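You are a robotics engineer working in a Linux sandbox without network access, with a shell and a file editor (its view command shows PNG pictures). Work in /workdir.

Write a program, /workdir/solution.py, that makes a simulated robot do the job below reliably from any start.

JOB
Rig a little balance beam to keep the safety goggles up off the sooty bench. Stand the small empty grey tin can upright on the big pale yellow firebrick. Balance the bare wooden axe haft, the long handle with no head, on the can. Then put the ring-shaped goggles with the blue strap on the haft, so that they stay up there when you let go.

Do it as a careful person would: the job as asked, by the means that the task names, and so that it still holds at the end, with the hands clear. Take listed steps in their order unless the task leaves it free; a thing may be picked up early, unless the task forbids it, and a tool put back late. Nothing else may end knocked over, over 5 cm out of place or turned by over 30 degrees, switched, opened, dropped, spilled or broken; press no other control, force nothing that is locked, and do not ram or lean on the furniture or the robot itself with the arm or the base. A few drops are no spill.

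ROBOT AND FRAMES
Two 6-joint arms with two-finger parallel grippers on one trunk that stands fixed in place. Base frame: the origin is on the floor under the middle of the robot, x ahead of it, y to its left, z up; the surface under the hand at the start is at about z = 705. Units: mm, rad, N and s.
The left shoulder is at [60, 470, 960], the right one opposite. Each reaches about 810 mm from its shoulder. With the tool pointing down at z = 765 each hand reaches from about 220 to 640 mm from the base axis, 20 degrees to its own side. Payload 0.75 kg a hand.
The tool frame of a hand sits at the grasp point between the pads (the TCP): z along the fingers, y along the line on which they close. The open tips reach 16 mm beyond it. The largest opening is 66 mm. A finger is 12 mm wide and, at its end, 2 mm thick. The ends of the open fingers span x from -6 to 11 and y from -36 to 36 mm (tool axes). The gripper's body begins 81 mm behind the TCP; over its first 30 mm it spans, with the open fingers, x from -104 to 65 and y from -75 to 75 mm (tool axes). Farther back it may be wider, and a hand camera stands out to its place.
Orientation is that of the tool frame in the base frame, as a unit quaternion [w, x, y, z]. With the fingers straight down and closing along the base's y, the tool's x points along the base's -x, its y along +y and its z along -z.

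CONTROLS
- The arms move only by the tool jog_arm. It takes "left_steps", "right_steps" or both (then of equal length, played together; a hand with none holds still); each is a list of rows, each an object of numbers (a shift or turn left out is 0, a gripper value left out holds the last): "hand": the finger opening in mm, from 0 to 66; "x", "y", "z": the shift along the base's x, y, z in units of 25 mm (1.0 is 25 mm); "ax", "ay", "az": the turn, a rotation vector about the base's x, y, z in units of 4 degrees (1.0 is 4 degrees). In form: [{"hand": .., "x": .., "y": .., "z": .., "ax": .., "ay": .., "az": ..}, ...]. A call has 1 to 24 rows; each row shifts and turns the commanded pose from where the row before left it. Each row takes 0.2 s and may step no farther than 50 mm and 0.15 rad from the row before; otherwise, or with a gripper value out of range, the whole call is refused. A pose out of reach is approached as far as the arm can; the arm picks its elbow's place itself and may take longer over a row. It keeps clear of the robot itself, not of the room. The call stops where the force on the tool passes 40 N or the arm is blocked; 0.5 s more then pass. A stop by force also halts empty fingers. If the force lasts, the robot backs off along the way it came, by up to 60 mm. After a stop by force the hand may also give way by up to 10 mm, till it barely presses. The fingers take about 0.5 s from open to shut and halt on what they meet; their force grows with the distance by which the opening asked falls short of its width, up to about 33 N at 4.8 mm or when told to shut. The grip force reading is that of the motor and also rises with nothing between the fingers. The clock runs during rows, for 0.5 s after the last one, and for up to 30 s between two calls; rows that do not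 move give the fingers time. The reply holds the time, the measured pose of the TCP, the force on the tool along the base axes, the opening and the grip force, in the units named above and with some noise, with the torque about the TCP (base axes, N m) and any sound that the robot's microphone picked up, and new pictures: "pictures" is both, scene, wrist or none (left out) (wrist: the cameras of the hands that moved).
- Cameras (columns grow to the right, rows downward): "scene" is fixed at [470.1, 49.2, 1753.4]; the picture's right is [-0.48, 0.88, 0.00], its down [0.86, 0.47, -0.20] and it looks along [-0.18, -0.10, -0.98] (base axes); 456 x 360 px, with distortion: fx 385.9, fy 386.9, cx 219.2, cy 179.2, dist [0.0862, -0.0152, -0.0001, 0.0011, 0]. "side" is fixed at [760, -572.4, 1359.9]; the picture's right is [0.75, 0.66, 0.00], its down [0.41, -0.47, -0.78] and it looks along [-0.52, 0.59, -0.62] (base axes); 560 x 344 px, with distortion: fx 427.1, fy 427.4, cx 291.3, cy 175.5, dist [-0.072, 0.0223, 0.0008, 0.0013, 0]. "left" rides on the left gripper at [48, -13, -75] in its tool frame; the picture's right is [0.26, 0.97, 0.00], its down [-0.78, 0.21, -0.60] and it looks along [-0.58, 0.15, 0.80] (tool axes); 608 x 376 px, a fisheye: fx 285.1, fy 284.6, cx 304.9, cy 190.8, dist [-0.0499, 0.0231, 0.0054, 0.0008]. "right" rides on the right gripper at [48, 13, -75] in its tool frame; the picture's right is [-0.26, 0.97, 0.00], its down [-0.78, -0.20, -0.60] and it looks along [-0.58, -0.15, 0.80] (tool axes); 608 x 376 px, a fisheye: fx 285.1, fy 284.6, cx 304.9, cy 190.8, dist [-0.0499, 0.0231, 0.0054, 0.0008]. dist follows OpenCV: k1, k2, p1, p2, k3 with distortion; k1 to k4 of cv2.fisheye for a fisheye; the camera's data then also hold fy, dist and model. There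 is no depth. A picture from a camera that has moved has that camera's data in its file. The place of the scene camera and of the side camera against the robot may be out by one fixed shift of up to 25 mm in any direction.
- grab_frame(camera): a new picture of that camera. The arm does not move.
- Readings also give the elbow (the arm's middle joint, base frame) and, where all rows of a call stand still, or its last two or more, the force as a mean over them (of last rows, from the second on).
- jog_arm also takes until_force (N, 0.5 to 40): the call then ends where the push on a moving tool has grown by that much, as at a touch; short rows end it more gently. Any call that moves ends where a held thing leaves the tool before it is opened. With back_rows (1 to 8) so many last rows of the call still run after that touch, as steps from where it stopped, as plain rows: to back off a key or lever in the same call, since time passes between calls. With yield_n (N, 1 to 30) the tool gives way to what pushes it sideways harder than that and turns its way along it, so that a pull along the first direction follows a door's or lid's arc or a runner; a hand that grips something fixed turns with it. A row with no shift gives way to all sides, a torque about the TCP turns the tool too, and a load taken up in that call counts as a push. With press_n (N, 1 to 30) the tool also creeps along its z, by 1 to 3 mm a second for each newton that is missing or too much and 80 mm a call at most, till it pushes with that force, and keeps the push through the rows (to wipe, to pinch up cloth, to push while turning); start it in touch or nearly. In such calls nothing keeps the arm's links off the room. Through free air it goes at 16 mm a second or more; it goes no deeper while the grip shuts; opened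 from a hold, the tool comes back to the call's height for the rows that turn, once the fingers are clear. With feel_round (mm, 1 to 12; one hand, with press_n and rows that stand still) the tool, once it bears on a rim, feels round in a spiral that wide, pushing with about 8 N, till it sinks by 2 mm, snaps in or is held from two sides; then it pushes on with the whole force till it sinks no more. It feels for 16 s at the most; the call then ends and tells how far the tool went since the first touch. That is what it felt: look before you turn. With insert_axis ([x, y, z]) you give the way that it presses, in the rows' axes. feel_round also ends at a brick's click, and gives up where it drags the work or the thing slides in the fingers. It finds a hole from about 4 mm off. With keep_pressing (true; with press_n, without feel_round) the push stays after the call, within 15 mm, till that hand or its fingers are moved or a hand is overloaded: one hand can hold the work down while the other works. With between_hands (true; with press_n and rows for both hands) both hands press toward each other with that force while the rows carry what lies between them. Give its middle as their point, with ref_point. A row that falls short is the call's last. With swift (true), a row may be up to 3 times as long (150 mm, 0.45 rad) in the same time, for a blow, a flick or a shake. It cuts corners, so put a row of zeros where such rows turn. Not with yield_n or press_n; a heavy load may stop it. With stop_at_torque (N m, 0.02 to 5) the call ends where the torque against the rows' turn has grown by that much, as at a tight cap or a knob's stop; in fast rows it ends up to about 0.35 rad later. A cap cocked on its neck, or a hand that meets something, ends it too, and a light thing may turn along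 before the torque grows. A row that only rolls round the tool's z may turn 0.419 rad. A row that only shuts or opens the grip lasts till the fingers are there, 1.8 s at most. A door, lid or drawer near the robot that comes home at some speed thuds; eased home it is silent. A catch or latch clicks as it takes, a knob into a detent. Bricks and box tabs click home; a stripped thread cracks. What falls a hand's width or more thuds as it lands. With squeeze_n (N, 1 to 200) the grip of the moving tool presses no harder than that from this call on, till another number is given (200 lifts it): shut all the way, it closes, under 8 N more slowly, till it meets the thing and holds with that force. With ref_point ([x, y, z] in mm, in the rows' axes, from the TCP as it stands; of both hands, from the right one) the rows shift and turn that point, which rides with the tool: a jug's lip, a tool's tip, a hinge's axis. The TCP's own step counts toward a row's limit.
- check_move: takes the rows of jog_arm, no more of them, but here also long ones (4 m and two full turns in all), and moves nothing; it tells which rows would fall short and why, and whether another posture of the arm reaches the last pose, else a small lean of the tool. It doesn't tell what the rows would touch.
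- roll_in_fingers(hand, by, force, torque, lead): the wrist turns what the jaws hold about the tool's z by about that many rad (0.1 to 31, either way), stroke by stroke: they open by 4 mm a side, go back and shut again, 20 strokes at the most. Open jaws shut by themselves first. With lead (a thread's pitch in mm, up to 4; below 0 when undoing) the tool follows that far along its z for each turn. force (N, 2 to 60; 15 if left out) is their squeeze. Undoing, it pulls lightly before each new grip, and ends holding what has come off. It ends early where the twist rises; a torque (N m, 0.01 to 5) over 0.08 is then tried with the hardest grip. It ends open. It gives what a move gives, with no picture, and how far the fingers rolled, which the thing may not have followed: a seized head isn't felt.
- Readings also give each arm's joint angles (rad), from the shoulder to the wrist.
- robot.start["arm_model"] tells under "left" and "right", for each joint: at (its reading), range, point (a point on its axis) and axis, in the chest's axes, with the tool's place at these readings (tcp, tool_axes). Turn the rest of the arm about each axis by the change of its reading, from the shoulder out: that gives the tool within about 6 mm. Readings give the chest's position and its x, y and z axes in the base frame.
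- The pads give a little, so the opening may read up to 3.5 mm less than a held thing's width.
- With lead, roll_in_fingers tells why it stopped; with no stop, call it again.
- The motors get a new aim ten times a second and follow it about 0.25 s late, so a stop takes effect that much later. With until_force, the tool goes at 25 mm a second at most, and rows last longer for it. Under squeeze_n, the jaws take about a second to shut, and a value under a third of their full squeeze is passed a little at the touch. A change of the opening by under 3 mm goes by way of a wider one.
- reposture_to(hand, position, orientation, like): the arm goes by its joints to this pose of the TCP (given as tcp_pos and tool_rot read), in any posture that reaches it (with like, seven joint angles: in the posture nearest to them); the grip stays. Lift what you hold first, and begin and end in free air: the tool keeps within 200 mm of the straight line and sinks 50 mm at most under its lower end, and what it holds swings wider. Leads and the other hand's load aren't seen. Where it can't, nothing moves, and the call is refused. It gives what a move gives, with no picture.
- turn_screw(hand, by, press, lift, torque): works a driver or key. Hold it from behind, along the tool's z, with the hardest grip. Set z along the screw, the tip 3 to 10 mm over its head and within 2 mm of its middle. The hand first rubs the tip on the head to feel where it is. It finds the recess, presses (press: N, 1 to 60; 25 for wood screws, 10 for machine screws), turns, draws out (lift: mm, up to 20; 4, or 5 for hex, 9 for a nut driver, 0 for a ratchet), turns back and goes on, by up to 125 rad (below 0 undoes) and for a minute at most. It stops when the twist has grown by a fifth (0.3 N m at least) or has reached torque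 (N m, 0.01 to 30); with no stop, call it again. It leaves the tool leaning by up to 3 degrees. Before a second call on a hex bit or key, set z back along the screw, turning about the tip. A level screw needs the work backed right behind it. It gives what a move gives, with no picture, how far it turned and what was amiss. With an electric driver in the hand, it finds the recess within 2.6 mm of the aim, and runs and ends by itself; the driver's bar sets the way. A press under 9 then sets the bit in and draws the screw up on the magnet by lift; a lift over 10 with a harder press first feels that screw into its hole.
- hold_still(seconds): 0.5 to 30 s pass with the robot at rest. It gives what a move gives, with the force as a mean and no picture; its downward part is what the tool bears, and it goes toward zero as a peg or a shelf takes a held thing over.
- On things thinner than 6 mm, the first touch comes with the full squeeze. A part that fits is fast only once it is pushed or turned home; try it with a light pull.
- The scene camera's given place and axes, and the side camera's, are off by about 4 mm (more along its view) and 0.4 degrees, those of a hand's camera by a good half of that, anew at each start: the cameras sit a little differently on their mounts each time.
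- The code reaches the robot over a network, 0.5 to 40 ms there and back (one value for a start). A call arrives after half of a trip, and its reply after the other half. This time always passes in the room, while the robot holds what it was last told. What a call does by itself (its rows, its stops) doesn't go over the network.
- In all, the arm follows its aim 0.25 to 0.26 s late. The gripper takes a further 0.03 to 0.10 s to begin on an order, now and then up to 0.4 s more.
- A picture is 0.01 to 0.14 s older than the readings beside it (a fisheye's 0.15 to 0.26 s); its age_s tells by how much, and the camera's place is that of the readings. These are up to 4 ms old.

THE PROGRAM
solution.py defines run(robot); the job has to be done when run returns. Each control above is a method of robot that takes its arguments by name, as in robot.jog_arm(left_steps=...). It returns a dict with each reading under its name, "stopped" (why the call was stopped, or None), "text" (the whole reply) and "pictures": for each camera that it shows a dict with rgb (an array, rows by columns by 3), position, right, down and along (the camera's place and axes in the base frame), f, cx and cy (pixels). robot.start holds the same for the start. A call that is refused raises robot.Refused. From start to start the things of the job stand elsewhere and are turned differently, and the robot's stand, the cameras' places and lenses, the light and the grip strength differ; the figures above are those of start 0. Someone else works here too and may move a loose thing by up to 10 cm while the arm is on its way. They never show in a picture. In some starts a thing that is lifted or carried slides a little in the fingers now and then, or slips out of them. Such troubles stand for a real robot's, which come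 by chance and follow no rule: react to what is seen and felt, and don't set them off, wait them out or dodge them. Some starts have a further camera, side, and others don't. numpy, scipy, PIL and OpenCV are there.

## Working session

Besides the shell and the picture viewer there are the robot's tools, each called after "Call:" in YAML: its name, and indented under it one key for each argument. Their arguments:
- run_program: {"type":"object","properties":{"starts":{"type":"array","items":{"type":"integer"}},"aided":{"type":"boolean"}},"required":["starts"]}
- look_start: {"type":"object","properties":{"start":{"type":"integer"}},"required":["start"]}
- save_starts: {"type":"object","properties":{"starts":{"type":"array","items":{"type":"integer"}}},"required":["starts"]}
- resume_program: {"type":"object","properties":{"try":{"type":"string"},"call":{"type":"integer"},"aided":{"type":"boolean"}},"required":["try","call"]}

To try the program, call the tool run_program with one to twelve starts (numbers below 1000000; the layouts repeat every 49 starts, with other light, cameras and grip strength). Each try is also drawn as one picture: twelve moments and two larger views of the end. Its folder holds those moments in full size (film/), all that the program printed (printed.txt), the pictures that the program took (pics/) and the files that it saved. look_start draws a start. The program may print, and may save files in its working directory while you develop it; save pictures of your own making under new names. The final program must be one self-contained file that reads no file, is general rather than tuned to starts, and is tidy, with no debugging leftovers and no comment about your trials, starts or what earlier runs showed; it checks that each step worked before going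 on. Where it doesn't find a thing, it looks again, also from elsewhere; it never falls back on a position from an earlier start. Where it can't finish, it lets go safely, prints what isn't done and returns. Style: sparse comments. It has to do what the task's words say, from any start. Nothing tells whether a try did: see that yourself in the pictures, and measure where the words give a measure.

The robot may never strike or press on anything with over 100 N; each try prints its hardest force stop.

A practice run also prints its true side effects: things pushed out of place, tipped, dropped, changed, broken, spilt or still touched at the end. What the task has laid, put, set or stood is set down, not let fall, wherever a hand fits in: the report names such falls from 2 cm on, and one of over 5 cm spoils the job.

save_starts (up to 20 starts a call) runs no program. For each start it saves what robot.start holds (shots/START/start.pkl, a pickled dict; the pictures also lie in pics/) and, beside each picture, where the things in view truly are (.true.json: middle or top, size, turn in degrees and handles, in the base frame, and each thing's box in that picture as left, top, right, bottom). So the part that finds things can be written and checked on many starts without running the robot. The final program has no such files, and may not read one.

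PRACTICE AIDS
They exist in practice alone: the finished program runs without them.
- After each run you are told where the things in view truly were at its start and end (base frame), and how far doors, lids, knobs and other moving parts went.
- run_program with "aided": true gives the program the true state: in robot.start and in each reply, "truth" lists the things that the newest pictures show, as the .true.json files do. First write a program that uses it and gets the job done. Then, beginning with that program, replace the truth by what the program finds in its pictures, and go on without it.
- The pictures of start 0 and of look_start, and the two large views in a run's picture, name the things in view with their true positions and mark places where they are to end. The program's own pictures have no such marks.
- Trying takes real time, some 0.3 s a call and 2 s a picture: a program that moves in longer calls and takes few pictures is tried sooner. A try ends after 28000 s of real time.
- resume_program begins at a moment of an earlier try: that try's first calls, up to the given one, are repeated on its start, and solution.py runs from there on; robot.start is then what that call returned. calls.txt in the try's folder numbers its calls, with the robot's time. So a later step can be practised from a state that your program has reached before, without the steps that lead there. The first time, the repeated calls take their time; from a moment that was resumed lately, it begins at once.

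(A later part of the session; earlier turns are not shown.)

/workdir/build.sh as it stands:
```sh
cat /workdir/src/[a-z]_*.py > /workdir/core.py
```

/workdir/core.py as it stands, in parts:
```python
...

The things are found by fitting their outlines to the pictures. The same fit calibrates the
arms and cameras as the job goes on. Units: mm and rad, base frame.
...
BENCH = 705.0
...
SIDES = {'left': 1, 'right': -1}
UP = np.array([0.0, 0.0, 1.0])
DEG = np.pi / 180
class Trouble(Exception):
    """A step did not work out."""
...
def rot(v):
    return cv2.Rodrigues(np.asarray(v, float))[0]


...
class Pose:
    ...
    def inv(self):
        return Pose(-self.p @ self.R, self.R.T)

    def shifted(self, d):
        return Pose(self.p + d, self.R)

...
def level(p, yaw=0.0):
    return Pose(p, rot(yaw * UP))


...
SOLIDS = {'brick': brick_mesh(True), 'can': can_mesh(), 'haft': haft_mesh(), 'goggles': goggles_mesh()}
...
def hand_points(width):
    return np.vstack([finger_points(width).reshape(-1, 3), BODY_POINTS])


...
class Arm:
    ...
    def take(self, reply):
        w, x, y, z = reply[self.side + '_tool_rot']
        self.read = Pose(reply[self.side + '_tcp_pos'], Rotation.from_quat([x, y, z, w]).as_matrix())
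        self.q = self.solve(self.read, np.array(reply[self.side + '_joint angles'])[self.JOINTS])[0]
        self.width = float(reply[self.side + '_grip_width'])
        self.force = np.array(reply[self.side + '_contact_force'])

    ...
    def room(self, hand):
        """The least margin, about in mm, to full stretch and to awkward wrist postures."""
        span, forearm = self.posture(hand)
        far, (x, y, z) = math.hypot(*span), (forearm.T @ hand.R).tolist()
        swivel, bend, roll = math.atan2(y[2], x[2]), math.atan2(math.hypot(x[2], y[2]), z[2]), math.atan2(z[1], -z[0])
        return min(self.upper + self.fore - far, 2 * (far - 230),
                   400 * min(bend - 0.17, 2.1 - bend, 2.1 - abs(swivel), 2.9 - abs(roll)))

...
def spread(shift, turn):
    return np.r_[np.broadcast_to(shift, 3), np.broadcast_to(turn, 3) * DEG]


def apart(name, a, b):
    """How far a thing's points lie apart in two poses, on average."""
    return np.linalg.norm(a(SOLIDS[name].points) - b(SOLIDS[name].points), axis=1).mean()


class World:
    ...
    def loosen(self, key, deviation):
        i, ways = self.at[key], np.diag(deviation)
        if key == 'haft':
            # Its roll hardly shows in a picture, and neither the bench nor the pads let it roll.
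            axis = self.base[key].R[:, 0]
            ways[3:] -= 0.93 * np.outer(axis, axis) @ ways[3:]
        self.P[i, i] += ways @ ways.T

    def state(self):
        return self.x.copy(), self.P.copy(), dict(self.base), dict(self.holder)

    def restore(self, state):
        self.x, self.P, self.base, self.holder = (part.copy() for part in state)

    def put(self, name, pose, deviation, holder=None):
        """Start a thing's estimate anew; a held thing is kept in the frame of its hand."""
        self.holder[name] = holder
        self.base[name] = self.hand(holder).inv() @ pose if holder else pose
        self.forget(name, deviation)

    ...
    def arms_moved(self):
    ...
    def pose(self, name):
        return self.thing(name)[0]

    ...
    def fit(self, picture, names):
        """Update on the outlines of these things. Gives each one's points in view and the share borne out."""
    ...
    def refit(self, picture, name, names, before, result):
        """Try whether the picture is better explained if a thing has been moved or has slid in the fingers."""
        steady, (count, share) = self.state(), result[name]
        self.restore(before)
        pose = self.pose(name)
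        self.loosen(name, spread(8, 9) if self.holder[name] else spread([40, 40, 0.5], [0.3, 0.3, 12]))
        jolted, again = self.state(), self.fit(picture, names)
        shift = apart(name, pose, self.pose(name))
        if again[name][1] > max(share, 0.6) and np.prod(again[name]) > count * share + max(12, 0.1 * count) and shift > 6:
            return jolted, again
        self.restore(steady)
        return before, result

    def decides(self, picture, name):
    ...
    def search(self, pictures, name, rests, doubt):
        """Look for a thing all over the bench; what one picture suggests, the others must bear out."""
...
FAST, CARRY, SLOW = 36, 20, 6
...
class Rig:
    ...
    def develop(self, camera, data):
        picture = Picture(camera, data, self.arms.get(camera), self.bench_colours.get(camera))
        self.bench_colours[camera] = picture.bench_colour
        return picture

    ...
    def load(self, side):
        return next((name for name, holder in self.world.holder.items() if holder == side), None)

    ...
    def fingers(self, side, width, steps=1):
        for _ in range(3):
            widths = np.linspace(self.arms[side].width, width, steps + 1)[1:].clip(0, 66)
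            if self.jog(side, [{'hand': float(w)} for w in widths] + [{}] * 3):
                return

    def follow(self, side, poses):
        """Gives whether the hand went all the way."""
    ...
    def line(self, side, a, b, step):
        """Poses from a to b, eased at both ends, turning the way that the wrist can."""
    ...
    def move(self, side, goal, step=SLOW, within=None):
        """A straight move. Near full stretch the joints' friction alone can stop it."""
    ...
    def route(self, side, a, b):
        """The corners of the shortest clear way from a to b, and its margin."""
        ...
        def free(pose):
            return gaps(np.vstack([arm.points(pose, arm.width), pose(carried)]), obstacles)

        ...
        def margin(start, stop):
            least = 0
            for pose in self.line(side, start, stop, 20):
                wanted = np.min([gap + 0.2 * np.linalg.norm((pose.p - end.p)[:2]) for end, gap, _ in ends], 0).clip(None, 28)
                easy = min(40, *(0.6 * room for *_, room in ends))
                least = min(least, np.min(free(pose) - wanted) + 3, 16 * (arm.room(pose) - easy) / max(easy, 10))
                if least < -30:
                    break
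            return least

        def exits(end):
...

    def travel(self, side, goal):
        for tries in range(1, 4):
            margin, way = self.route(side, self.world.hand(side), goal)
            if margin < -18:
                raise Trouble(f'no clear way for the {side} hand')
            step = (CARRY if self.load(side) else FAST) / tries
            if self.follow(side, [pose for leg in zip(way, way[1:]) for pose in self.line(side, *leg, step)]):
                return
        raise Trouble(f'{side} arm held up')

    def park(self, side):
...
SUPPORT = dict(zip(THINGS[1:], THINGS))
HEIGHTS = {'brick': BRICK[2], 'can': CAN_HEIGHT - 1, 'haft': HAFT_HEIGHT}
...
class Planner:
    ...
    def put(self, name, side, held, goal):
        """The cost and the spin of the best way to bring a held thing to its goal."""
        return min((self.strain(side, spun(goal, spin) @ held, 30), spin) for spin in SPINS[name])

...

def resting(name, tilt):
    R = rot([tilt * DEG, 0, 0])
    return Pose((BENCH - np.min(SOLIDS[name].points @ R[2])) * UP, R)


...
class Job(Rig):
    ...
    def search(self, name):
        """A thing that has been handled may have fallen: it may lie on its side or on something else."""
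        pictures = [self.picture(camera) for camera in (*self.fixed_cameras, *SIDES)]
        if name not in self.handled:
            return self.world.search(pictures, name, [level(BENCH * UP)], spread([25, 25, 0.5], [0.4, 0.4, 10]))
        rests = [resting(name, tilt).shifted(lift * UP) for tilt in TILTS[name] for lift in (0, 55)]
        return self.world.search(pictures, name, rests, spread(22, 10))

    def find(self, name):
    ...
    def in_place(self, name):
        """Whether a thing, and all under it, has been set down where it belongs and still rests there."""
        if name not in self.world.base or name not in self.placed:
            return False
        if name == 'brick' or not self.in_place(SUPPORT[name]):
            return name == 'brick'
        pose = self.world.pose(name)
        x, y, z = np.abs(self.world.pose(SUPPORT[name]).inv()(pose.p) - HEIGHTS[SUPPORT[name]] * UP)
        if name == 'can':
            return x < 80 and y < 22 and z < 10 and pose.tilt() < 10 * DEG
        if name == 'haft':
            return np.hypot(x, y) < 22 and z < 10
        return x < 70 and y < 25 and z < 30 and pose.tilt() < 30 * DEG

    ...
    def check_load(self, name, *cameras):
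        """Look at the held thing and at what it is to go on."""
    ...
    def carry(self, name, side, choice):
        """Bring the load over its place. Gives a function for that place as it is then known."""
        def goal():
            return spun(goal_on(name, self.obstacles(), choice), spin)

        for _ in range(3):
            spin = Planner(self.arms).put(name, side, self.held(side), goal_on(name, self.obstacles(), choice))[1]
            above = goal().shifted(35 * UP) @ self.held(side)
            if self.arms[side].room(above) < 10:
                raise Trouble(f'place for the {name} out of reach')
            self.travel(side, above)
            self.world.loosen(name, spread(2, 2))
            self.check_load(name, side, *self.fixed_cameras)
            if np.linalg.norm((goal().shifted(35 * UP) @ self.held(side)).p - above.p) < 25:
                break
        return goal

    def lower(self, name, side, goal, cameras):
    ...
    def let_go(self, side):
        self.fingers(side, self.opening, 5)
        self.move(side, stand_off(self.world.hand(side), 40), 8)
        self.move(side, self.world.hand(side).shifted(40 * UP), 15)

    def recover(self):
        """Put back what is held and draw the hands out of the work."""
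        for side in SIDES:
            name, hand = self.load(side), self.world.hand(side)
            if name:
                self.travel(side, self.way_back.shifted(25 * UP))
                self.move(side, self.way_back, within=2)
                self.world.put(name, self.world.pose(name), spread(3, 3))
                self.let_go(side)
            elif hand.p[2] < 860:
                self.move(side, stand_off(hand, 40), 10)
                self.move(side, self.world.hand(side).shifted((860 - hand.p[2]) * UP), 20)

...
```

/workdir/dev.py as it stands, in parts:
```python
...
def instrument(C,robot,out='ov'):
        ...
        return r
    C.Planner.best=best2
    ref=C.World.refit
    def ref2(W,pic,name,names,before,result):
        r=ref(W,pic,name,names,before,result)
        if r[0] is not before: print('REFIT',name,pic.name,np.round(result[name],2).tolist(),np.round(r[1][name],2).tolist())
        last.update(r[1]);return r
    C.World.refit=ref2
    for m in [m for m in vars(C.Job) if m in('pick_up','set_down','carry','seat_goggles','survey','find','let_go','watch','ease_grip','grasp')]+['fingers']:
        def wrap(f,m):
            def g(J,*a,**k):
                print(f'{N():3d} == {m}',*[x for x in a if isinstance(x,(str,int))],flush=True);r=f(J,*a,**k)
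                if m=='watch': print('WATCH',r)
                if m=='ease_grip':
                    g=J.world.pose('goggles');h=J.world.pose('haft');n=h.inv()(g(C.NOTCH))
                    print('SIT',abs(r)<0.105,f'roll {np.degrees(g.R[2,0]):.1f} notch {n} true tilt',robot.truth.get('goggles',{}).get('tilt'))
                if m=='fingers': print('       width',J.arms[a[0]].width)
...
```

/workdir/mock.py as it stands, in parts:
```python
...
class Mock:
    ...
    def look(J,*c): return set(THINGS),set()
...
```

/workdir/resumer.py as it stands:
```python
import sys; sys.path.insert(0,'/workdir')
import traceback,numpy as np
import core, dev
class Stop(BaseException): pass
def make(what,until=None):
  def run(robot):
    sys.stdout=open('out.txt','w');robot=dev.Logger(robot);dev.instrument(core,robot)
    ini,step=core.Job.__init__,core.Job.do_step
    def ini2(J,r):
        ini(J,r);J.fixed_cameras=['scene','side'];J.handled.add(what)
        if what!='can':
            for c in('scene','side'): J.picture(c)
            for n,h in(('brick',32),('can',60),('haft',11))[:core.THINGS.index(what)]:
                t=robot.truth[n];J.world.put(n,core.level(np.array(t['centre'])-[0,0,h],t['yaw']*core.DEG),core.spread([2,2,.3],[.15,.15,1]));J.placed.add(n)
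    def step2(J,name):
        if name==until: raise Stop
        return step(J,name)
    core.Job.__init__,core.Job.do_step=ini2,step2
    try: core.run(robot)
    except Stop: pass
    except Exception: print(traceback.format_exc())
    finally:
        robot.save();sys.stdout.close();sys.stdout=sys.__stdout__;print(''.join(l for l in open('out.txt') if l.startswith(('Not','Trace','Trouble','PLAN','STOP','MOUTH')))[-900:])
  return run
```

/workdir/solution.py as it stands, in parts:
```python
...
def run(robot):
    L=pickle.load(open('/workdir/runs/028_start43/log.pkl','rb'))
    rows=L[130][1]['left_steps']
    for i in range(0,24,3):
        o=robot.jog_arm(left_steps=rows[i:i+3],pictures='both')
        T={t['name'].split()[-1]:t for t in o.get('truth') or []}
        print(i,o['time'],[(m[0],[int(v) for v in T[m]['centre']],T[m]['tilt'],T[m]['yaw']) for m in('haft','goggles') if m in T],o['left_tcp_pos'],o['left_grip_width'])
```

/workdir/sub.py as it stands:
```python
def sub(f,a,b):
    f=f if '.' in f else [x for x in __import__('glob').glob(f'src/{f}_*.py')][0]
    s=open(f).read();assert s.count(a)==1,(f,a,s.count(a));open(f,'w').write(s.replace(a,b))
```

```bash
cd /workdir; for d in runs/018_start17 runs/019_start25 runs/019_start9 runs/028_start48 runs/028_start50; do echo "# $d"; grep -A7 -B1 'grasp haft' $d/out.txt | grep -v -E 'scene|side|==' | cut -c1-150; done | head -90; echo; grep -h -A2 'grasp haft' runs/019*/out.txt runs/028*/out.txt | grep width | tr -s ' \n' ' '
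```

```text
# runs/018_start17
 75 l n1 to [343 127 727] miss [ 1.3 -0.   0.1] [-0.2 -0.3  0.5] F[-12   9   7] w56.0 play[ 2 20  9  4  4  3]
       width 28.7
 77   left  b0:0.00 c0:0.00 h70:0.98 g0:0.00   b[3 1 0] c[2 1 0]t0/0 h*[2 0 0]t0/5 g[4 1 0]t0/1
 78 l n5 to [342 127 751] miss [ 2.1 -1.7  5. ] [-0.4 -0.4  0.4] F[  9 -10 -15] w28.7 play[ 2 20  9  4  4  3]
 79   left  b0:0.00 c0:0.00 h69:0.99 g0:0.00   b[3 1 0] c[2 1 0]t0/0 h*[2 0 0]t0/4 g[4 1 0]t0/1
--
106 l n1 to [344 129 727] miss [0.2 1.2 0. ] [ 0.1 -0.1  0.1] F[ 6 -6 -2] w56.0 play[ 2 19  8  3  4  3]
       width 28.7
108   left  b0:0.00 c0:0.00 h69:1.00 g0:0.00   b[3 1 0] c[2 1 0]t0/0 h*[2 0 1]t0/5 g[3 1 0]t0/1
109 l n5 to [344 128 752] miss [ 1.5 -0.9  4.6] [-0.3 -0.8  0.2] F[ 10  -9 -16] w28.7 play[ 2 19  8  3  4  3]
110   left  b0:0.00 c0:0.00 h70:1.00 g0:0.00   b[3 1 0] c[2 1 0]t0/0 h*[3 0 0]t1/4 g[4 1 0]t0/1
# runs/019_start25
 90 l n1 to [344 -87 727] miss [-0.3  0.3  0. ] [ 0.2 -0.1  0. ] F[-10  15   4] w55.5 play[ 4 20  3  3  3  3]
       width 28.4
 92   left  b0:0.00 c0:0.00 h69:0.99 g0:0.00   b[11  0  0] c[11 -1  0]t0/0 h*[11  1  0]t0/5 g[11 -1  0]t0/1
 93 l n5 to [345 -88 752] miss [ 0.7 -0.7  7.6] [-0.4 -0.2  0.1] F[ 14 -22 -13] w28.4 play[ 4 20  3  3  3  3]
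 94   left  b0:0.00 c0:0.00 h68:0.99 g0:0.00   b[11  0  0] c[11 -1  0]t0/0 h*[10  0  0]t1/5 g[11 -1  0]t0/1
--
126 l n1 to [340 -86 727] miss [ 1.1 -0.2 -0.3] [-0.1 -0.2  0.4] F[ 10 -18 -11] w55.7 play[ 3 23 10  3  2  5]
       width 28.2
128   left  b0:0.00 c0:0.00 h72:0.99 g0:0.00   b[11 -1  0] c[11 -1  0]t1/0 h*[11 -1  1]t0/5 g[10 -1  0]t0/1
129 l n5 to [339 -85 752] miss [ 0.1 -0.1  5.6] [-0.2 -0.3  0.1] F[ 15 -23 -13] w28.3 play[ 3 23 10  3  2  5]
130   left  b0:0.00 c0:0.00 h70:0.99 g0:0.00   b[11 -1  0] c[11 -1  0]t1/0 h*[11 -1  1]t1/5 g[10 -1  0]t0/1
--
167 r n1 to [410   4 726] miss [0.4 0.3 0.8] [-0.1  0.1 -0.1] F[15 13 -7] w41.9 play[ 3 19  6  3  3  3]
       width 28.9
169   right b9:0.78 c0:0.00 h66:0.99 g50:0.71   b[ 2  0 -1] c[ 2 -1  0]t0/0 h*[1 1 0]t1/6 g[2 0 0]t0/1
170 r n5 to [410   3 751] miss [0.9 0.8 8. ] [ 0.6 -0.3 -0.3] F[ 14  13 -13] w28.9 play[ 3 19  6  3  3  3]
171   right b7:0.97 c0:0.00 h66:0.99 g57:0.68   b[ 2  0 -1] c[ 2 -1  0]t0/0 h*[1 1 0]t0/5 g[2 0 0]t0/1
--
211 l n1 to [334  -2 727] miss [-1.1 -0.4  0.2] [-0.1  0.  -0.2] F[  8 -10  -9] w55.6 play[ 4 19 10  6  2  6]
       width 28.6
213   left  b0:0.00 c0:0.00 h71:1.00 g0:0.00   b[ 5 -3 -1] c[ 5 -4  0]t0/0 h*[ 4 -1  0]t0/5 g[ 7 -3  0]t0/1
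214 l n5 to [334  -1 752] miss [ 0.4 -2.1  7.1] [-0.7 -0.2 -0.1] F[  7 -11 -12] w28.6 play[ 4 19 10  6  2  6]
215   left  b0:0.00 c0:0.00 h71:1.00 g0:0.00   b[ 5 -3 -1] c[ 5 -4  0]t0/0 h*[ 4 -2  0]t1/5 g[ 7 -3  0]t0/1
# runs/019_start9
115 l n1 to [371 252 726] miss [-0.4  0.2  0.1] [-0.3 -0.3 -0.1] F[-11  13   6] w55.9 play[ 2 18  7  4  7  3]
       width 28.5
117   left  b0:0.00 c0:0.00 h73:0.86 g17:0.43   b[-1  0  0] c[-1  1  1]t0/0 h*[-1  1  1]t0/5 g[-2  0  0]t0/1
118 l n5 to [371 251 751] miss [ 2.5 -1.7  2.6] [-0.6 -0.5 -0.2] F[ 11 -12 -13] w28.5 play[ 2 18  7  4  7  3]
119   left  b0:0.00 c0:0.00 h76:0.89 g49:0.86   b[-1  0  0] c[-1  1  1]t0/0 h*[-1  0  0]t1/4 g[-2  0  0]t0/1
--
152 l n1 to [370 253 727] miss [ 1.  -0.5 -0.8] [-0.4 -0.1  0.2] F[-6  8 -1] w56.3 play[ 3 17  5  3  6  3]
       width 28.6
154   left  b0:0.00 c0:0.00 h69:0.96 g28:0.89   b[-1  0  0] c[-1  1  1]t0/0 h*[-2  1  1]t0/5 g[-2  0  0]t0/1
155 l n5 to [369 253 753] miss [ 1.4 -0.4  4.5] [-0.1 -0.2 -0. ] F[ 10 -12 -14] w28.6 play[ 3 17  5  3  6  3]
156   left  b0:0.00 c0:0.00 h73:0.74 g52:0.81   b[-1  0  0] c[-1  0  1]t0/0 h*[-1  2  1]t0/5 g[-2  0  0]t0/1
--
188 l n1 to [367 253 728] miss [-0.6  0.9 -0.1] [ 0.1 -0.1 -0. ] F[-11   8   6] w55.9 play[ 3 16  4  5  4  5]
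       width 28.3
190   left  b0:0.00 c0:0.00 h78:0.96 g0:0.00   b[-1  1  0] c[-1  2  0]t0/0 h*[0 3 3]t0/5 g[0 1 1]t0/1
191 l n5 to [368 253 753] miss [0.9 1.7 2.7] [ 0.2 -0.3  0.1] F[ 10  -8 -13] w28.3 play[ 3 16  4  5  4  5]
192   left  b0:0.00 c0:0.00 h76:1.00 g0:0.00   b[-1  1  0] c[-1  2  0]t0/0 h*[-1  4  3]t0/5 g[0 1 1]t0/1
--
235 r n1 to [330   3 726] miss [ 0.2 -0.   1. ] [ 0.1 -0.  -0.1] F[  7   6 -12] w55.5 play[ 3 21  8  5  3  4]
       width 29.0
237   right b0:0.00 c0:0.00 h68:0.78 g23:0.97   b[ 2  0 -1] c[2 1 0]t0/0 h*[1 1 1]t0/5 g[-1  1 -1]t0/1
238 r n5 to [330   3 750] miss [1.2 1.6 4.2] [ 0.5 -0.4  0.2] F[  9  10 -16] w29.0 play[ 3 21  8  5  3  4]
239   right b0:0.00 c0:0.00 h70:0.77 g29:0.96   b[ 2  0 -1] c[2 1 0]t0/0 h*[1 0 0]t1/5 g[-1  0 -1]t0/1
# runs/028_start48
 91 l n1 to [317 387 727] miss [-0.9  0.1 -0.5] [-0.1  0.  -0.2] F[-10   6   6] w55.9 play[ 4 20  8  7  6  8]
       width 28.4
 93   left  b0:0.00 c0:0.00 h68:0.99 g0:0.00   b[-7 -1  0] c[-7 -2  0]t0/0 h*[-4  3  1]t0/5 g[-4 -2  0]t0/1
 94 l n5 to [318 387 752] miss [ 0.7  1.  -1.3] [ 0.5 -0.1 -0.1] F[  8  -6 -14] w28.4 play[ 4 20  8  7  6  8]
 95   left  b0:0.00 c0:0.00 h68:0.99 g0:0.00   b[-7 -1  0] c[-7 -2  0]t0/0 h*[-4  3  0]t1/5 g[-4 -2  0]t0/1
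--
124 l n1 to [317 386 727] miss [0.9 0.3 0.1] [-0.2 -0.1  0.3] F[-8  7  5] w56.6 play[ 4 20  8  7  5  9]
       width 28.5
126   left  b0:0.00 c0:0.00 h69:0.98 g0:0.00   b[-7 -2  0] c[-6 -2  0]t0/0 h*[-4  3  1]t0/6 g[-4 -2  0]t0/1
127 l n5 to [316 385 752] miss [-0.   1.5 -1.1] [ 0.5  0.1 -0.1] F[ 10  -6 -15] w28.5 play[ 4 20  8  7  5  9]
128   left  b0:0.00 c0:0.00 h68:1.00 g0:0.00   b[-7 -2  0] c[-6 -2  0]t0/0 h*[-4  2  1]t1/6 g[-4 -2  0]t0/1
# runs/028_start50
 92 r n1 to [ 362 -215  727] miss [-0.7 -1.   0.1] [ 0.1  0.2 -0. ] F[-12  -5   6] w56.0 play[ 3 26  6  3  7  4]
       width 28.6
 94   right b11:0.00 c0:0.00 h73:0.89 g161:0.59   b[ 0 -2  0] c[-1 -2  0]t0/0 h*[-3 -2  1]t1/5 g[0 0 0]t0/1
 95 r n5 to [ 364 -213  752] miss [-2.5 -1.  -5.4] [-0.2  0.6  0.1] F[-2 -1 -1] w0.0 play[ 3 26  6  3  7  4]
Trouble: haft slipped out of the fingers
 96 r n6 to [ 367 -223  796] miss [-1.4 -0.1 -2.6] [-0.4  0.4 -0.2] F[ 11   6 -10] w0.0 play[ 3 26  6  3  7  4]
 97 r n7 to [ 368 -223  901] miss [-2.   0.1  3.2] [ 0.1 -0.2  0.2] F[ -2   0 -10] w0.0 play[ 3 26  6  3  7  4]
--
121 r n1 to [ 369 -215  727] miss [-0.6 -0.5 -0.3] [-0.  -0.2 -0.5] F[-8 -2  0] w56.0 play[ 3 26  4  3  6  3]
       width 28.6
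123   right b13:0.00 c0:0.00 h93:0.82 g159:0.65   b[ 0 -2  0] c[-1 -2  0]t0/0 h*[-2 -2  1]t1/5 g[1 0 0]t0/1
124 r n5 to [ 370 -215  753] miss [-3.7 -1.8 -5.2] [-0.3  1.   0.1] F[-3 -2  0] w0.0 play[ 3 26  4  3  6  3]
Trouble: haft slipped out of the fingers
125 r n6 to [ 374 -224  797] miss [-3.2 -1.6 -2. ] [-0.4  0.2  0.3] F[ 11   6 -10] w0.0 play[ 3 26  4  3  6  3]
126 r n7 to [ 378 -222  901] miss [1.5 2.1 1.1] [ 0.4 -0.3 -0.3] F[ -2   0 -10] w0.0 play[ 3 26  4  3  6  3]
--
165 r n1 to [ 380 -216  730] miss [0.7 0.2 0.6] [0.  0.1 0. ] F[ 11  11 -10] w55.8 play[ 3 23  7  3  3  3]

 width 28.3 width 28.7 width 28.7 width 28.6 width 28.2 width 28.4 width 28.2 width 28.9 width 28.6 width 28.5 width 28.6 width 28.2 width 28.5 width 28.5 width 28.6 width 28.5 width 28.6 width 28.3 width 29.0 width 28.5 width 28.7 width 28.3 width 28.3 width 28.5 width 28.4 width 28.5 width 28.4 width 28.4 width 28.4 width 28.5 width 28.6 width 28.6 width 28.6 width 28.2 width 28.8 
```

```bash
cd /workdir; export OMP_NUM_THREADS=1 OPENBLAS_NUM_THREADS=1; cat > t31.py <<'E'
import pickle,sys,numpy as np
from core import *
np.set_printoptions(suppress=True,precision=1,linewidth=200)
J=pickle.load(open('snap/028_start43_131.job','rb'));L=pickle.load(open('runs/028_start43/log.pkl','rb'));W=J.world
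for a in J.arms.values(): a.take(L[131][2])
W.arms_moved();pic=J.develop('left',L[132][2]['pictures']['left']);s0=W.state()
T=[t for t in L[132][2]['truth'] if 'goggles' in t['name']][0]
for names in(['brick','can','haft','goggles'],):
  for sp,dn in((spread(8,9),0),(spread(14,10),0),(spread(8,9),12),(spread(10,9),12),(spread(8,9),20)):
    o=[]
    for k in range(4):
        W.restore(s0);W.put('goggles',W.pose('goggles').shifted(-dn*UP),sp,'left');r=W.fit(pic,names)
        o.append(f"{r['goggles'][0]}:{r['goggles'][1]:.2f} {W.pose('goggles')([0,0,37.5])-T['centre']}")
    print(sp[0],dn,*o)
E
python t31.py
```

```text
8.0 0 109:0.54 [ 8.2 -2.6 11.5] 108:0.39 [-1.6 -8.3 14.2] 108:0.54 [ 8.2 -2.6 11.6] 106:0.55 [ 8.1 -2.7 11.5]
14.0 0 107:0.94 [ 2.  -0.5 -1.9] 108:0.95 [ 2.  -0.4 -1.9] 110:0.52 [ 8.4 -2.5 11.5] 108:0.55 [ 8.2 -2.6 11.5]
8.0 12 109:0.95 [ 2.1 -0.4 -1.9] 105:0.95 [ 1.9 -0.5 -1.9] 107:0.95 [ 2.  -0.5 -1.8] 107:0.94 [ 2.  -0.4 -1.8]
10.0 12 107:0.93 [ 2.1 -0.4 -1.9] 107:0.94 [ 2.  -0.4 -1.9] 107:0.56 [ 8.1 -2.5 11.4] 106:0.93 [ 2.  -0.4 -1.9]
8.0 20 109:0.94 [ 2.  -0.4 -1.9] 109:0.93 [ 2.  -0.4 -1.9] 109:0.93 [ 1.9 -0.5 -1.9] 108:0.94 [ 1.9 -0.5 -1.9]
```

```bash
cd /workdir; export OMP_NUM_THREADS=1 OPENBLAS_NUM_THREADS=1; python - <<'E'
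from sub import sub
sub('d','''        steady, (count, share) = self.state(), result[name]
        self.restore(before)
        pose = self.pose(name)
        self.loosen(name, spread(8, 9) if self.holder[name] else spread([40, 40, 0.5], [0.3, 0.3, 12]))
        jolted, again = self.state(), self.fit(picture, names)
        shift = apart(name, pose, self.pose(name))
        if again[name][1] > max(share, 0.6) and np.prod(again[name]) > count * share + max(12, 0.1 * count) and shift > 6:
            return jolted, again
        self.restore(steady)
        return before, result
''','''        after, prior, holder = self.state(), before, self.holder[name]
        for sag in (0, 16) if holder else (0,):
            self.restore(before)
            pose, (count, share) = self.pose(name), result[name]
            self.loosen(name, spread(8, 9) if holder else spread([40, 40, 0.5], [0.3, 0.3, 12]))
            if sag:
                self.x[self.at[name]][:3] -= sag * self.hand(holder).R[2]
            jolted, again = self.state(), self.fit(picture, names)
            better = again[name][1] > max(share, 0.6) and np.prod(again[name]) > count * share + max(12, 0.1 * count)
            if better and apart(name, pose, self.pose(name)) > 6:
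                after, prior, result = self.state(), jolted, again
        self.restore(after)
        return prior, result
''')
sub('e','''                wanted = np.min([gap + 0.2 * np.linalg.norm((pose.p - end.p)[:2]) for end, gap, _ in ends], 0).clip(None, 28)
                easy = min(40, *(0.6 * room for *_, room in ends))
                least = min(least, np.min(free(pose) - wanted) + 3, 16 * (arm.room(pose) - easy) / max(easy, 10))
''','''                wanted = np.min([gap + 0.2 * np.linalg.norm((pose.p - end.p)[:2]) for end, gap, _ in ends], 0)
                easy, have = min(40, *(0.6 * room for *_, room in ends)), free(pose) + 3
                least = min(least, np.min(have - wanted.clip(None, 28)), 16 * (arm.room(pose) - easy) / max(easy, 10))
                if load:
                    # A load may slide down in the fingers, so give it more room where there is some.
                    least = min(least, np.min(have - wanted.clip(None, 55)) / 8)
''')
sub('e','''    def travel(self, side, goal):
        for tries in range(1, 4):
            margin, way = self.route(side, self.world.hand(side), goal)
            if margin < -18:
                raise Trouble(f'no clear way for the {side} hand')
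            step = (CARRY if self.load(side) else FAST) / tries
            if self.follow(side, [pose for leg in zip(way, way[1:]) for pose in self.line(side, *leg, step)]):
                return
        raise Trouble(f'{side} arm held up')
''','''    def travel(self, side, goal, go_on=None):
        """Gives whether the hand got there. With go_on, it halts at each corner to ask that."""
        for tries in range(1, 4):
            margin, way = self.route(side, self.world.hand(side), goal)
            if margin < -18:
                raise Trouble(f'no clear way for the {side} hand')
            step = (CARRY if self.load(side) else FAST) / tries
            legs = [self.line(side, *leg, step) for leg in zip(way, way[1:])]
            for i, poses in enumerate(legs if go_on else [sum(legs, [])]):
                if i and not go_on():
                    return False
                if not self.follow(side, poses):
                    break
            else:
                return True
        raise Trouble(f'{side} arm held up')
''')
sub('g','''        for _ in range(3):
            spin = Planner''','''        def steady():
            before = self.held(side).inv()
            self.world.loosen(name, spread(2, 2))
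            return name in self.look(side)[0] and apart(name, before, self.held(side).inv()) < 8

        for _ in range(6):
            spin = Planner''')
sub('g','''            self.travel(side, above)
            self.world.loosen(name, spread(2, 2))
            self.check_load(name, side, *self.fixed_cameras)
            if np.linalg.norm((goal().shifted(35 * UP) @ self.held(side)).p - above.p) < 25:
                break
        return goal
''','''            arrived = self.travel(side, above, steady)
            self.world.loosen(name, spread(2, 2))
            self.check_load(name, side, *self.fixed_cameras)
            if arrived and np.linalg.norm((goal().shifted(35 * UP) @ self.held(side)).p - above.p) < 25:
                return goal
        raise Trouble(f'{name} not steady in the fingers')
''')
sub('g','''        return self.world.search(pictures, name, rests, spread(22, 10))
''','''        under = SUPPORT[name]
        if under != 'brick' and self.in_place(under):
            rests.append(level((self.world.pose(under).p[2] + HEIGHTS[under]) * UP))
        return self.world.search(pictures, name, rests, spread(22, 10))
''')
sub('g',"np.hypot(x, y) < 22 and","np.hypot(x, y) < 25 and")
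sub('g','''    def recover(self):
        """Put back what is held and draw the hands out of the work."""
        for side in SIDES:
            name, hand = self.load(side), self.world.hand(side)
            if name:
                self.travel(side, self.way_back.shifted(25 * UP))
                self.move(side, self.way_back, within=2)
                self.world.put(name, self.world.pose(name), spread(3, 3))
                self.let_go(side)
''','''    def put_back(self, name, side):
        """Return the load to where it lay; if it has turned too far in the fingers, the hand goes back as it came."""
        held = self.held(side)
        hand = self.origin @ held
        if self.arms[side].room(hand) < 15 or hand(hand_points(self.opening))[:, 2].min() < BENCH:
            hand = self.way_back.shifted((lowest(name, self.origin) - lowest(name, self.way_back @ held.inv())) * UP)
        self.travel(side, hand.shifted(25 * UP))
        self.move(side, hand.shifted(5 * UP), within=2)
        self.follow(side, [hand])
        self.world.put(name, self.world.pose(name), spread(3, 3))
        self.let_go(side)

    def recover(self):
        """Put back what is held and draw the hands out of the work."""
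        for side in SIDES:
            name, hand = self.load(side), self.world.hand(side)
            if name:
                self.put_back(name, side)
''')
sub('g','''def resting(name, tilt):
    R = rot([tilt * DEG, 0, 0])
    return Pose((BENCH - np.min(SOLIDS[name].points @ R[2])) * UP, R)
''','''def lowest(name, pose):
    return pose(SOLIDS[name].points)[:, 2].min()


def resting(name, tilt):
    pose = Pose(R=rot([tilt * DEG, 0, 0]))
    return pose.shifted((BENCH - lowest(name, pose)) * UP)
''')
E
sh build.sh; cat mock.py; sed -i "s/'carry','seat_goggles'/'carry','put_back','seat_goggles'/" dev.py
```

```text
import sys,time,traceback
import core
from core import *
from vis0 import truth,start
key={'brick':'firebrick','can':'can','haft':'haft','goggles':'goggles'}
class Mock:
    class Refused(Exception): pass
    def __init__(s,n):
        s.start=dict(start(n),pictures={});s.arms={k:Arm(k,s.start) for k in SIDES};s.state=dict(s.start);s.rows=0;s.w=3;s.room=99
        s.cmd={k:a.read for k,a in s.arms.items()}
    def jog_arm(s,squeeze_n=None,**k):
        (n,rows),=k.items();side=n[:-6];A=s.arms[side];assert len(rows)<=24
        for r in rows:
            t=np.array([r.get(c,0) for c in('x','y','z','ax','ay','az')])*np.repeat([25,4*DEG],3)
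            assert np.linalg.norm(t[:3])<=50 and np.linalg.norm(t[3:])<=.15
            s.cmd[side]=s.cmd[side].nudged(t);A.q,miss=A.solve(s.cmd[side],A.q);s.rows+=1
            if miss>3: print('  out of reach',miss)
            if np.any(A.q<A.limits[:,0]) or np.any(A.q>A.limits[:,1]): print('  limit',side,A.q.round(2))
            if 'hand' in r: s.state[side+'_grip_width']=max(r['hand'],s.w)
        p=A.chain(A.q)[0];x,y,z,w=Rotation.from_matrix(p.R).as_quat();q=np.zeros(7);q[A.JOINTS]=A.q
        s.state.update({side+'_tcp_pos':p.p,side+'_tool_rot':[w,x,y,z],side+'_joint angles':q,'stopped':None})
        return dict(s.state)
Arm.PLAY=Arm.PLAY*1e-3
def one(n):
    R=Mock(n);T=truth(n);out=[]
    def look(J,*c): return set(THINGS),set()
    def find(J,name): J.world.lose(name);t=T[key[name]];J.world.put(name,level([*t['centre'][:2],BENCH],t['yaw']*DEG),spread(1,1))
    Job.look,Job.find=look,find
    def pu(J,name,pick): R.w=pick.grip.width;out.append(f'|{name[0]} {pick.side[0]} l{np.degrees(np.arccos(-pick.grip.pose.R[2,2])):.0f} o{pick.grip.opening}');return PU(J,name,pick)
    Job.pick_up=pu
    def ro(J,side,a,b):
        r=RO(J,side,a,b);out.append(f'{r[0]:.0f}/{len(r[1])}' if r[0]<0 else f'{len(r[1])}');return r
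    Rig.route=ro
    def wa(J,busy):
        r=WA(J,busy);h=J.world.hand(r[0]);out.append(f'W{len(r)} {np.linalg.norm((h.p-J.world.pose("haft").p)[:2]):.0f}');return r
    Job.watch=wa
    t=time.time();core.run(R);print(n,*out,f'rows {R.rows} {time.time()-t:.0f}s',flush=True)
PU,RO,WA=Job.pick_up,Rig.route,Job.watch
if __name__=='__main__':
    for s in (range(int(sys.argv[1]),int(sys.argv[2])) if len(sys.argv)==3 else map(int,sys.argv[1].split(','))): one(s)
```

```bash
cd /workdir; export OMP_NUM_THREADS=1 OPENBLAS_NUM_THREADS=1; (timeout 560 python mock.py 0 25 > /tmp/m1.txt 2>&1 &  timeout 560 python mock.py 25 49 > /tmp/m2.txt 2>&1; wait); cat /tmp/m1.txt /tmp/m2.txt | cut -c1-170
```

```text
0 2 2 |c r l25 o42 2 4 2 |g l l0 o66 2 4 2 |h l l40 o56 3 -0/4 2 |g l l30 o66 2 -1/5 2 2 W2 180 2 2 rows 743 20s
1 2 2 |c r l30 o42 2 4 2 |h r l30 o56 2 -1/5 2 |g l l45 o66 2 4 2 2 W2 180 2 2 rows 568 21s
2 2 2 |c r l40 o42 2 4 2 |g l l25 o66 2 4 2 |h r l40 o56 2 -0/4 2 |g l l5 o66 2 -1/5 2 2 W2 180 2 2 rows 754 36s
3 2 2 |c r l45 o42 2 4 2 |h l l20 o56 3 -1/5 2 |g l l0 o66 2 4 2 2 W2 180 2 2 rows 610 18s
4 2 2 |c r l20 o42 2 4 2 |h r l25 o56 3 -1/5 2 |g l l50 o66 2 4 2 2 W2 180 2 2 rows 545 21s
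5 2 2 |c r l35 o42 2 4 2 |h l l5 o56 3 -1/5 2 |h r l35 o56 3 4 2 |g l l40 o66 2 4 2 2 W2 180 2 2 rows 754 31s
6 2 2 |c r l40 o42 2 4 2 |h r l40 o56 2 4 2 |g l l55 o66 2 4 2 2 W2 180 2 2 rows 522 9s
7 2 2 |c r l20 o42 2 4 2 |g l l0 o66 2 2 2 |h r l25 o56 -1/3 -1/4 2 |g l l45 o66 2 4 2 2 W2 180 2 2 rows 706 20s
8 2 2 |c r l55 o42 2 4 2 |g l l0 o40 2 4 2 |h l l20 o56 2 -1/5 2 |g l l0 o66 2 4 2 2 W2 180 2 2 rows 707 20s
9 2 2 |c r l40 o42 2 4 2 |g l l0 o66 2 4 2 |h l l45 o56 2 4 2 |g l l40 o66 2 -1/5 2 2 W2 180 2 2 rows 753 24s
10 2 2 |c r l25 o42 2 4 2 |g l l5 o66 2 4 2 |h r l25 o56 3 4 2 |g l l15 o66 2 -1/4 2 2 W2 180 2 2 rows 695 15s
11 2 2 |c r l35 o42 2 4 2 |h r l35 o56 3 4 2 |g l l40 o66 2 4 2 2 W2 180 2 2 rows 523 8s
12 2 2 |c r l40 o42 2 4 2 |h r l40 o56 2 -0/4 2 |g l l55 o66 2 4 2 2 W2 180 2 2 rows 489 8s
13 2 2 |c r l30 o42 2 4 2 |h l l30 o56 3 -0/4 2 |g l l15 o66 2 4 2 2 W2 180 2 2 rows 517 10s
14 2 2 |c r l20 o42 2 4 2 |h r l25 o56 2 -1/5 2 |g l l40 o66 2 -1/5 2 2 W2 180 2 2 rows 552 19s
15 2 2 |c r l40 o42 2 4 2 |g l l0 o66 2 2 2 |h r l45 o56 2 4 2 |g l l55 o66 2 4 2 2 W2 180 2 2 rows 647 12s
16 2 2 |c r l35 o42 2 4 2 |h r l35 o56 -2/4 -1/4 2 |g l l45 o66 2 4 2 2 W2 180 2 2 rows 569 19s
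17 2 2 |c r l45 o42 2 4 2 |h l l25 o56 2 4 2 |g l l20 o66 2 -0/4 2 2 W2 180 2 2 rows 503 12s
18 2 2 |c r l30 o42 2 4 2 |h r l30 o56 2 -1/5 2 |g l l55 o66 2 4 2 2 W2 180 2 2 rows 568 18s
19 2 2 |c r l35 o42 2 4 2 |h r l40 o56 2 -1/4 2 |g l l55 o66 2 4 2 2 W2 180 2 2 rows 548 14s
20 2 2 |c r l45 o42 2 4 2 |h r l45 o56 2 4 2 |g l l45 o66 2 4 2 2 W2 180 2 2 rows 493 7s
21 2 2 |c r l15 o42 2 4 2 |h r l20 o56 3 -1/5 2 |g l l55 o66 3 4 2 2 W2 180 2 2 rows 568 17s
22 2 2 |c r l35 o42 2 4 2 |h l l30 o56 3 4 2 |g l l20 o66 2 -1/4 2 2 W2 180 2 2 rows 507 11s
23 2 2 |c r l20 o42 2 4 2 |h l l5 o56 2 -1/5 2 |h r l25 o56 3 4 2 |g l l50 o66 2 -1/5 2 2 W2 180 2 2 rows 749 21s
24 2 2 |c r l40 o42 2 4 2 |g l l0 o66 2 4 2 |h l l35 o56 2 4 2 |g l l25 o66 2 -3/5 2 2 W2 180 2 2 rows 674 15s
25 2 2 |c r l55 o42 2 4 2 |h l l30 o56 2 -1/4 2 |g l l15 o66 2 -2/5 2 2 W2 180 2 2 rows 500 9s
26 2 2 |c r l55 o42 2 4 2 |g l l0 o66 2 4 2 |h l l40 o56 2 4 2 |g l l20 o66 2 -1/5 2 2 W2 180 2 2 rows 693 14s
27 2 2 |c r l15 o42 2 4 2 |h l l25 o56 2 -2/5 2 |g l l20 o66 2 -2/5 2 2 W2 180 2 2 rows 527 12s
28 2 2 |c r l35 o42 2 4 2 |h r l40 o56 2 4 2 |g l l35 o66 2 4 2 2 W2 180 2 2 rows 488 9s
29 2 2 |c r l25 o42 2 4 2 |h r l30 o56 2 -0/4 2 |g l l45 o66 2 -1/5 2 2 W2 180 2 2 rows 559 18s
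30 2 2 |c r l5 o42 2 4 2 |h r l15 o56 2 -0/4 2 |g l l55 o66 -7/4 4 2 2 W2 180 2 2 rows 500 14s
31 2 2 |c r l25 o42 2 4 2 |h l l25 o56 3 -1/5 2 |g l l15 o66 2 -1/4 2 2 W2 180 2 2 rows 557 17s
32 2 2 |c r l10 o42 2 4 2 |h r l20 o56 2 4 2 |g l l55 o66 2 4 2 2 W2 180 2 2 rows 581 14s
33 2 2 |c r l50 o42 2 4 2 |h r l45 o56 2 -1/5 2 |g l l40 o66 2 4 2 2 W2 180 2 2 rows 535 19s
34 2 2 |c r l20 o42 2 4 2 |g l l5 o66 2 4 2 |h r l25 o56 2 4 2 |g l l55 o66 2 4 2 2 W2 180 2 2 rows 662 14s
35 2 2 |c r l25 o42 2 4 2 |h r l25 o56 2 -1/5 2 |g l l45 o66 2 4 2 2 W2 180 2 2 rows 525 19s
36 2 2 |c r l50 o42 2 4 2 |h r l45 o56 2 4 2 |g l l45 o66 2 4 2 2 W2 180 2 2 rows 491 8s
37 2 2 |c r l15 o42 2 4 2 |h r l20 o56 2 -1/4 2 |g l l40 o66 2 -1/4 2 2 W2 180 2 2 rows 555 11s
38 2 2 |c r l35 o42 2 4 2 |h r l35 o56 2 -1/4 2 |g l l45 o66 2 4 2 2 W2 180 2 2 rows 491 9s
39 2 2 |c r l45 o42 2 4 2 |h l l15 o42 2 4 2 |g l l0 o66 2 4 2 2 W2 180 2 2 rows 535 11s
40 2 2 |c r l40 o42 2 4 2 |g l l0 o66 2 4 2 |h r l40 o56 2 -1/4 2 |g l l55 o66 2 4 2 2 W2 180 2 2 rows 655 13s
41 2 2 |c r l35 o42 2 4 2 |g l l0 o66 2 4 2 |h r l40 o56 3 4 2 |g l l55 o66 2 4 2 2 W2 180 2 2 rows 670 13s
42 2 2 |c r l25 o42 2 4 2 |h l l15 o56 3 -1/5 2 |g l l10 o66 2 4 2 2 W2 180 2 2 rows 595 18s
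43 2 2 |c r l45 o42 2 4 2 |h l l35 o56 4 4 2 |g l l30 o66 2 -7/4 2 2 W2 180 2 2 rows 506 9s
44 2 2 |c r l30 o42 2 4 2 |h r l30 o56 3 4 2 |g l l30 o66 2 4 2 2 W2 180 2 2 rows 519 9s
45 2 2 |c r l30 o42 2 4 2 |g l l0 o66 2 4 2 |h r l30 o56 2 -1/4 2 |g l l45 o66 2 4 2 2 W2 180 2 2 rows 701 15s
46 2 2 |c r l40 o42 2 4 2 |h r l40 o56 2 -1/5 2 |g l l35 o66 2 -0/4 2 2 W2 180 2 2 rows 564 15s
47 2 2 |c r l45 o42 2 4 2 |h l l15 o56 2 4 2 |h r l45 o56 3 4 2 |g l l50 o66 2 -1/5 2 2 W2 180 2 2 rows 722 30s
48 2 2 |c r l45 o42 2 4 2 |h l l25 o56 3 -1/5 2 |g l l25 o66 2 4 2 2 W2 180 2 2 rows 560 20s
```

```bash
cd /workdir; python - <<'E'
from sub import sub
sub('e','''                if least < -30:
                    break
            return least
''','''                if least < -30:
                    break
            return round(least)
''')
E
sh build.sh; cat > solution.py <<'E'
import sys; sys.path.insert(0,'/workdir')
import resumer
run=resumer.make('haft')
E
```

```text
(no output)
```

Call:
resume_program:
  try: "028_start43"
  call: 166
  aided: true

```text
start 43: the program ran to its end; ended at 366 s after 91 calls; force stops 7, the hardest at 64 N; side effects: none; picture: runs/030_start43/film.png
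truly, at the start (base frame, mm): tin water can middle [493.0, -215.0, 765.0], turned 55.0 degrees; yellow firebrick middle [505.0, 41.0, 737.0], turned 102.0 degrees; hickory axe haft middle [318.0, -112.0, 716.0], turned -91.0 degrees; safety goggles middle [387.0, 310.0, 742.0], turned -149.0 degrees; ball-pein hammer middle [650.0, -267.0, 717.0], turned 90.0 degrees; centre punch middle [635.0, 50.0, 711.0], turned 0.0 degrees; round hot punch middle [680.0, 15.0, 714.0], turned 0.0 degrees; bottom fuller middle [750.0, -200.0, 749.0], turned -90.0 degrees; lid middle [755.0, -310.0, 781.0], turned -90.0 degrees
truly, at the end (base frame, mm): tin water can middle [513.0, 43.0, 829.0], turned 108.0 degrees; yellow firebrick middle [505.0, 41.0, 737.0], turned 102.0 degrees; hickory axe haft middle [501.0, 40.0, 899.0], turned -90.0 degrees; safety goggles middle [357.0, 560.0, 783.0], turned 154.0 degrees; beeswax tin middle [380.0, -620.0, 716.0], turned -90.0 degrees; vice jaw middle [202.0, 740.0, 775.0], slid to 0.0 (shut 0.0, open 80.0); outside callipers middle [428.0, 668.0, 709.0], turned 90.0 degrees; calliper leg middle [450.0, 636.0, 707.0], turned to 0.0 degrees (shut 0.0, open 60.0)
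truly, parts that move: calliper leg turns from 0 (shut) to 60 (open) degrees: 0 at the start, 0 to 0 on the way, 0 at the end; vice jaw slides from 0 (shut) to 80 (open) mm: 0 at the start, 0 to 0 on the way, 0 at the end; vice screw bar turns from 0 (shut) to 200 (open) degrees: 0 at the start, 0 to 0 on the way, 0 at the end; forge door turns from 0 (shut) to 100 (open) degrees: 0 at the start, 0 to 0 on the way, 0 at the end
Trouble: goggles not found
Trouble: goggles not found
Not done: haft on the can.
Not done: goggles on the haft.
```

```bash
cd /workdir; cut -c1-170 runs/030_start43/out.txt | head -70
```

```text
  2 == survey
  3 l n4 to [ 300  480 1080] miss [-0.6  1.2  3.2] [ 0.3 -1.  -0. ] F[-10   1 -10] w27.1 play[ 6 20  8  8  6  8]
  4   scene b98:0.89 c54:0.65   b[-1  0  0] c[1 0 0]t0/0
  5   side  b138:0.84 c98:0.69   b[-1  0  0] c[0 0 0]t0/0
  6   left  b9:1.00 c38:0.97   b[-1  0  0] c[0 0 0]t0/0
  7   right b0:0.00 c0:0.00   b[-1  0  0] c[0 0 0]t0/0
  7 == find haft
SEARCH  11 haft: True  b[-1  0  0] c[0 0 0]t0/0 h[0 1 2]t0/5 ([501.0, 40.0, 899.0], 5) 20s
 11 == find goggles
SEARCH  15 goggles: False  ([357.0, 560.0, 783.0], 88) 2s
 16 l n3 to [ 330  480 1030] miss [ 1.8 -4.9 -0.2] [-0.3  0.3  0.9] F[-11   1  -4] w27.1 play[ 6 20  8  8  6  8]
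SEARCH  20 goggles: False  ([357.0, 560.0, 783.0], 88) 2s
 21 l n9 to [ 330  260 1030] miss [-2.   2.2  3.1] [-0.9 -0.5 -0.6] F[-12  10  -8] w27.1 play[ 6 20  8  8  6  8]
SEARCH  25 goggles: False  ([357.0, 560.0, 783.0], 88) 3s
 26 l n8 to [ 330   60 1030] miss [1.9 0.1 5.7] [-0.6  0.3  0. ] F[-15  24  -9] w27.1 play[ 6 20  8  8  6  8]
SEARCH  30 goggles: False  ([357.0, 560.0, 783.0], 88) 3s
 31 l n16 to [ 300  480 1080] miss [ -0.5  -2.6 -14.6] [1.3 0.6 0.2] F[ 2 -1 -8] w27.1 play[ 6 20  8  8  6  8]
 32 r n3 to [ 330 -480 1030] miss [-1.6  3.3  0.8] [-0.3 -0.3  1.1] F[1 1 7] w65.8 play[ 6 20  8  8  6  8]
SEARCH  36 goggles: False  ([357.0, 560.0, 783.0], 88) 2s
 37 r n9 to [ 330 -260 1030] miss [ 4.8 -3.9  3.1] [ 1.  -0.2 -0.8] F[-12  -9  -7] w65.8 play[ 6 20  8  8  6  8]
SEARCH  41 goggles: False  ([357.0, 560.0, 783.0], 88) 2s
 42 r n8 to [ 330  -60 1030] miss [0.4 0.4 8.5] [ 1.   0.2 -0.3] F[-15 -21  -8] w65.8 play[ 6 20  8  8  6  8]
SEARCH  46 goggles: False  ([357.0, 560.0, 783.0], 88) 3s
 47 r n16 to [ 300 -480 1080] miss [ -2.7   4.4 -12.8] [-1.1  0.6 -0.1] F[ 2  1 -8] w65.8 play[ 6 20  8  8  6  8]
Trouble: goggles not found
 47 == survey
 48   scene b98:0.89 c49:0.61   b[-2 -1  0] c[2 2 0]t0/0
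 49   side  b136:0.84 c104:0.71   b[-2 -1 -1] c[0 0 1]t0/0
 50   left  b9:1.00 c35:1.00   b[-2 -1 -1] c[-1  0  1]t0/0
 51   right b0:0.00 c26:0.01   b[-2 -1 -1] c[-1  0  1]t0/0
 51 == find haft
SEARCH  55 haft: True  b[-2 -1 -1] c[-1  0  1]t0/0 h[-2  0  1]t0/5 ([501.0, 40.0, 899.0], 5) 22s
 55 == find goggles
SEARCH  59 goggles: False  ([357.0, 560.0, 783.0], 88) 3s
 60 l n3 to [ 330  480 1030] miss [-3.5  1.8  8.6] [-0.3 -0.8  0.1] F[1 0 6] w27.1 play[ 6 20  8  8  6  8]
SEARCH  64 goggles: False  ([357.0, 560.0, 783.0], 88) 3s
 65 l n8 to [ 330  260 1030] miss [3.  3.1 5.7] [-0.2 -0.5 -0.2] F[-12  10  -6] w27.1 play[ 6 20  8  8  6  8]
SEARCH  69 goggles: False  ([357.0, 560.0, 783.0], 88) 3s
 70 l n8 to [ 330   60 1030] miss [ 1.1 -0.1  4.1] [-0.7  0.2  0. ] F[-15  23 -10] w27.1 play[ 6 20  8  8  6  8]
SEARCH  74 goggles: False  ([357.0, 560.0, 783.0], 88) 3s
 75 l n16 to [ 300  480 1080] miss [ -4.6  -3.2 -11.3] [1.  0.7 0.4] F[ 8 -1  0] w27.1 play[ 6 20  8  8  6  8]
 76 r n3 to [ 330 -480 1030] miss [ 0.1 -2.8  8.7] [-0.3 -1.6  0.1] F[-1  0  5] w65.8 play[ 6 20  8  8  6  8]
SEARCH  80 goggles: False  ([357.0, 560.0, 783.0], 88) 2s
 81 r n8 to [ 330 -260 1030] miss [ 1.3 -2.8  1.5] [ 0.5 -0.3  0.1] F[-11  -8  -7] w65.8 play[ 6 20  8  8  6  8]
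SEARCH  85 goggles: False  ([357.0, 560.0, 783.0], 88) 3s
 86 r n8 to [ 330  -60 1030] miss [-2.6  1.1  4.6] [ 0.6  0.2 -0.1] F[-15 -21 -10] w65.8 play[ 6 20  8  8  6  8]
SEARCH  90 goggles: False  ([357.0, 560.0, 783.0], 88) 2s
 91 r n16 to [ 300 -480 1080] miss [  1.9   2.8 -10.5] [-0.9  0.8 -0.5] F[ 5  1 -5] w65.8 play[ 6 20  8  8  6  8]
Trouble: goggles not found
Not done: haft on the can.
Not done: goggles on the haft.
```

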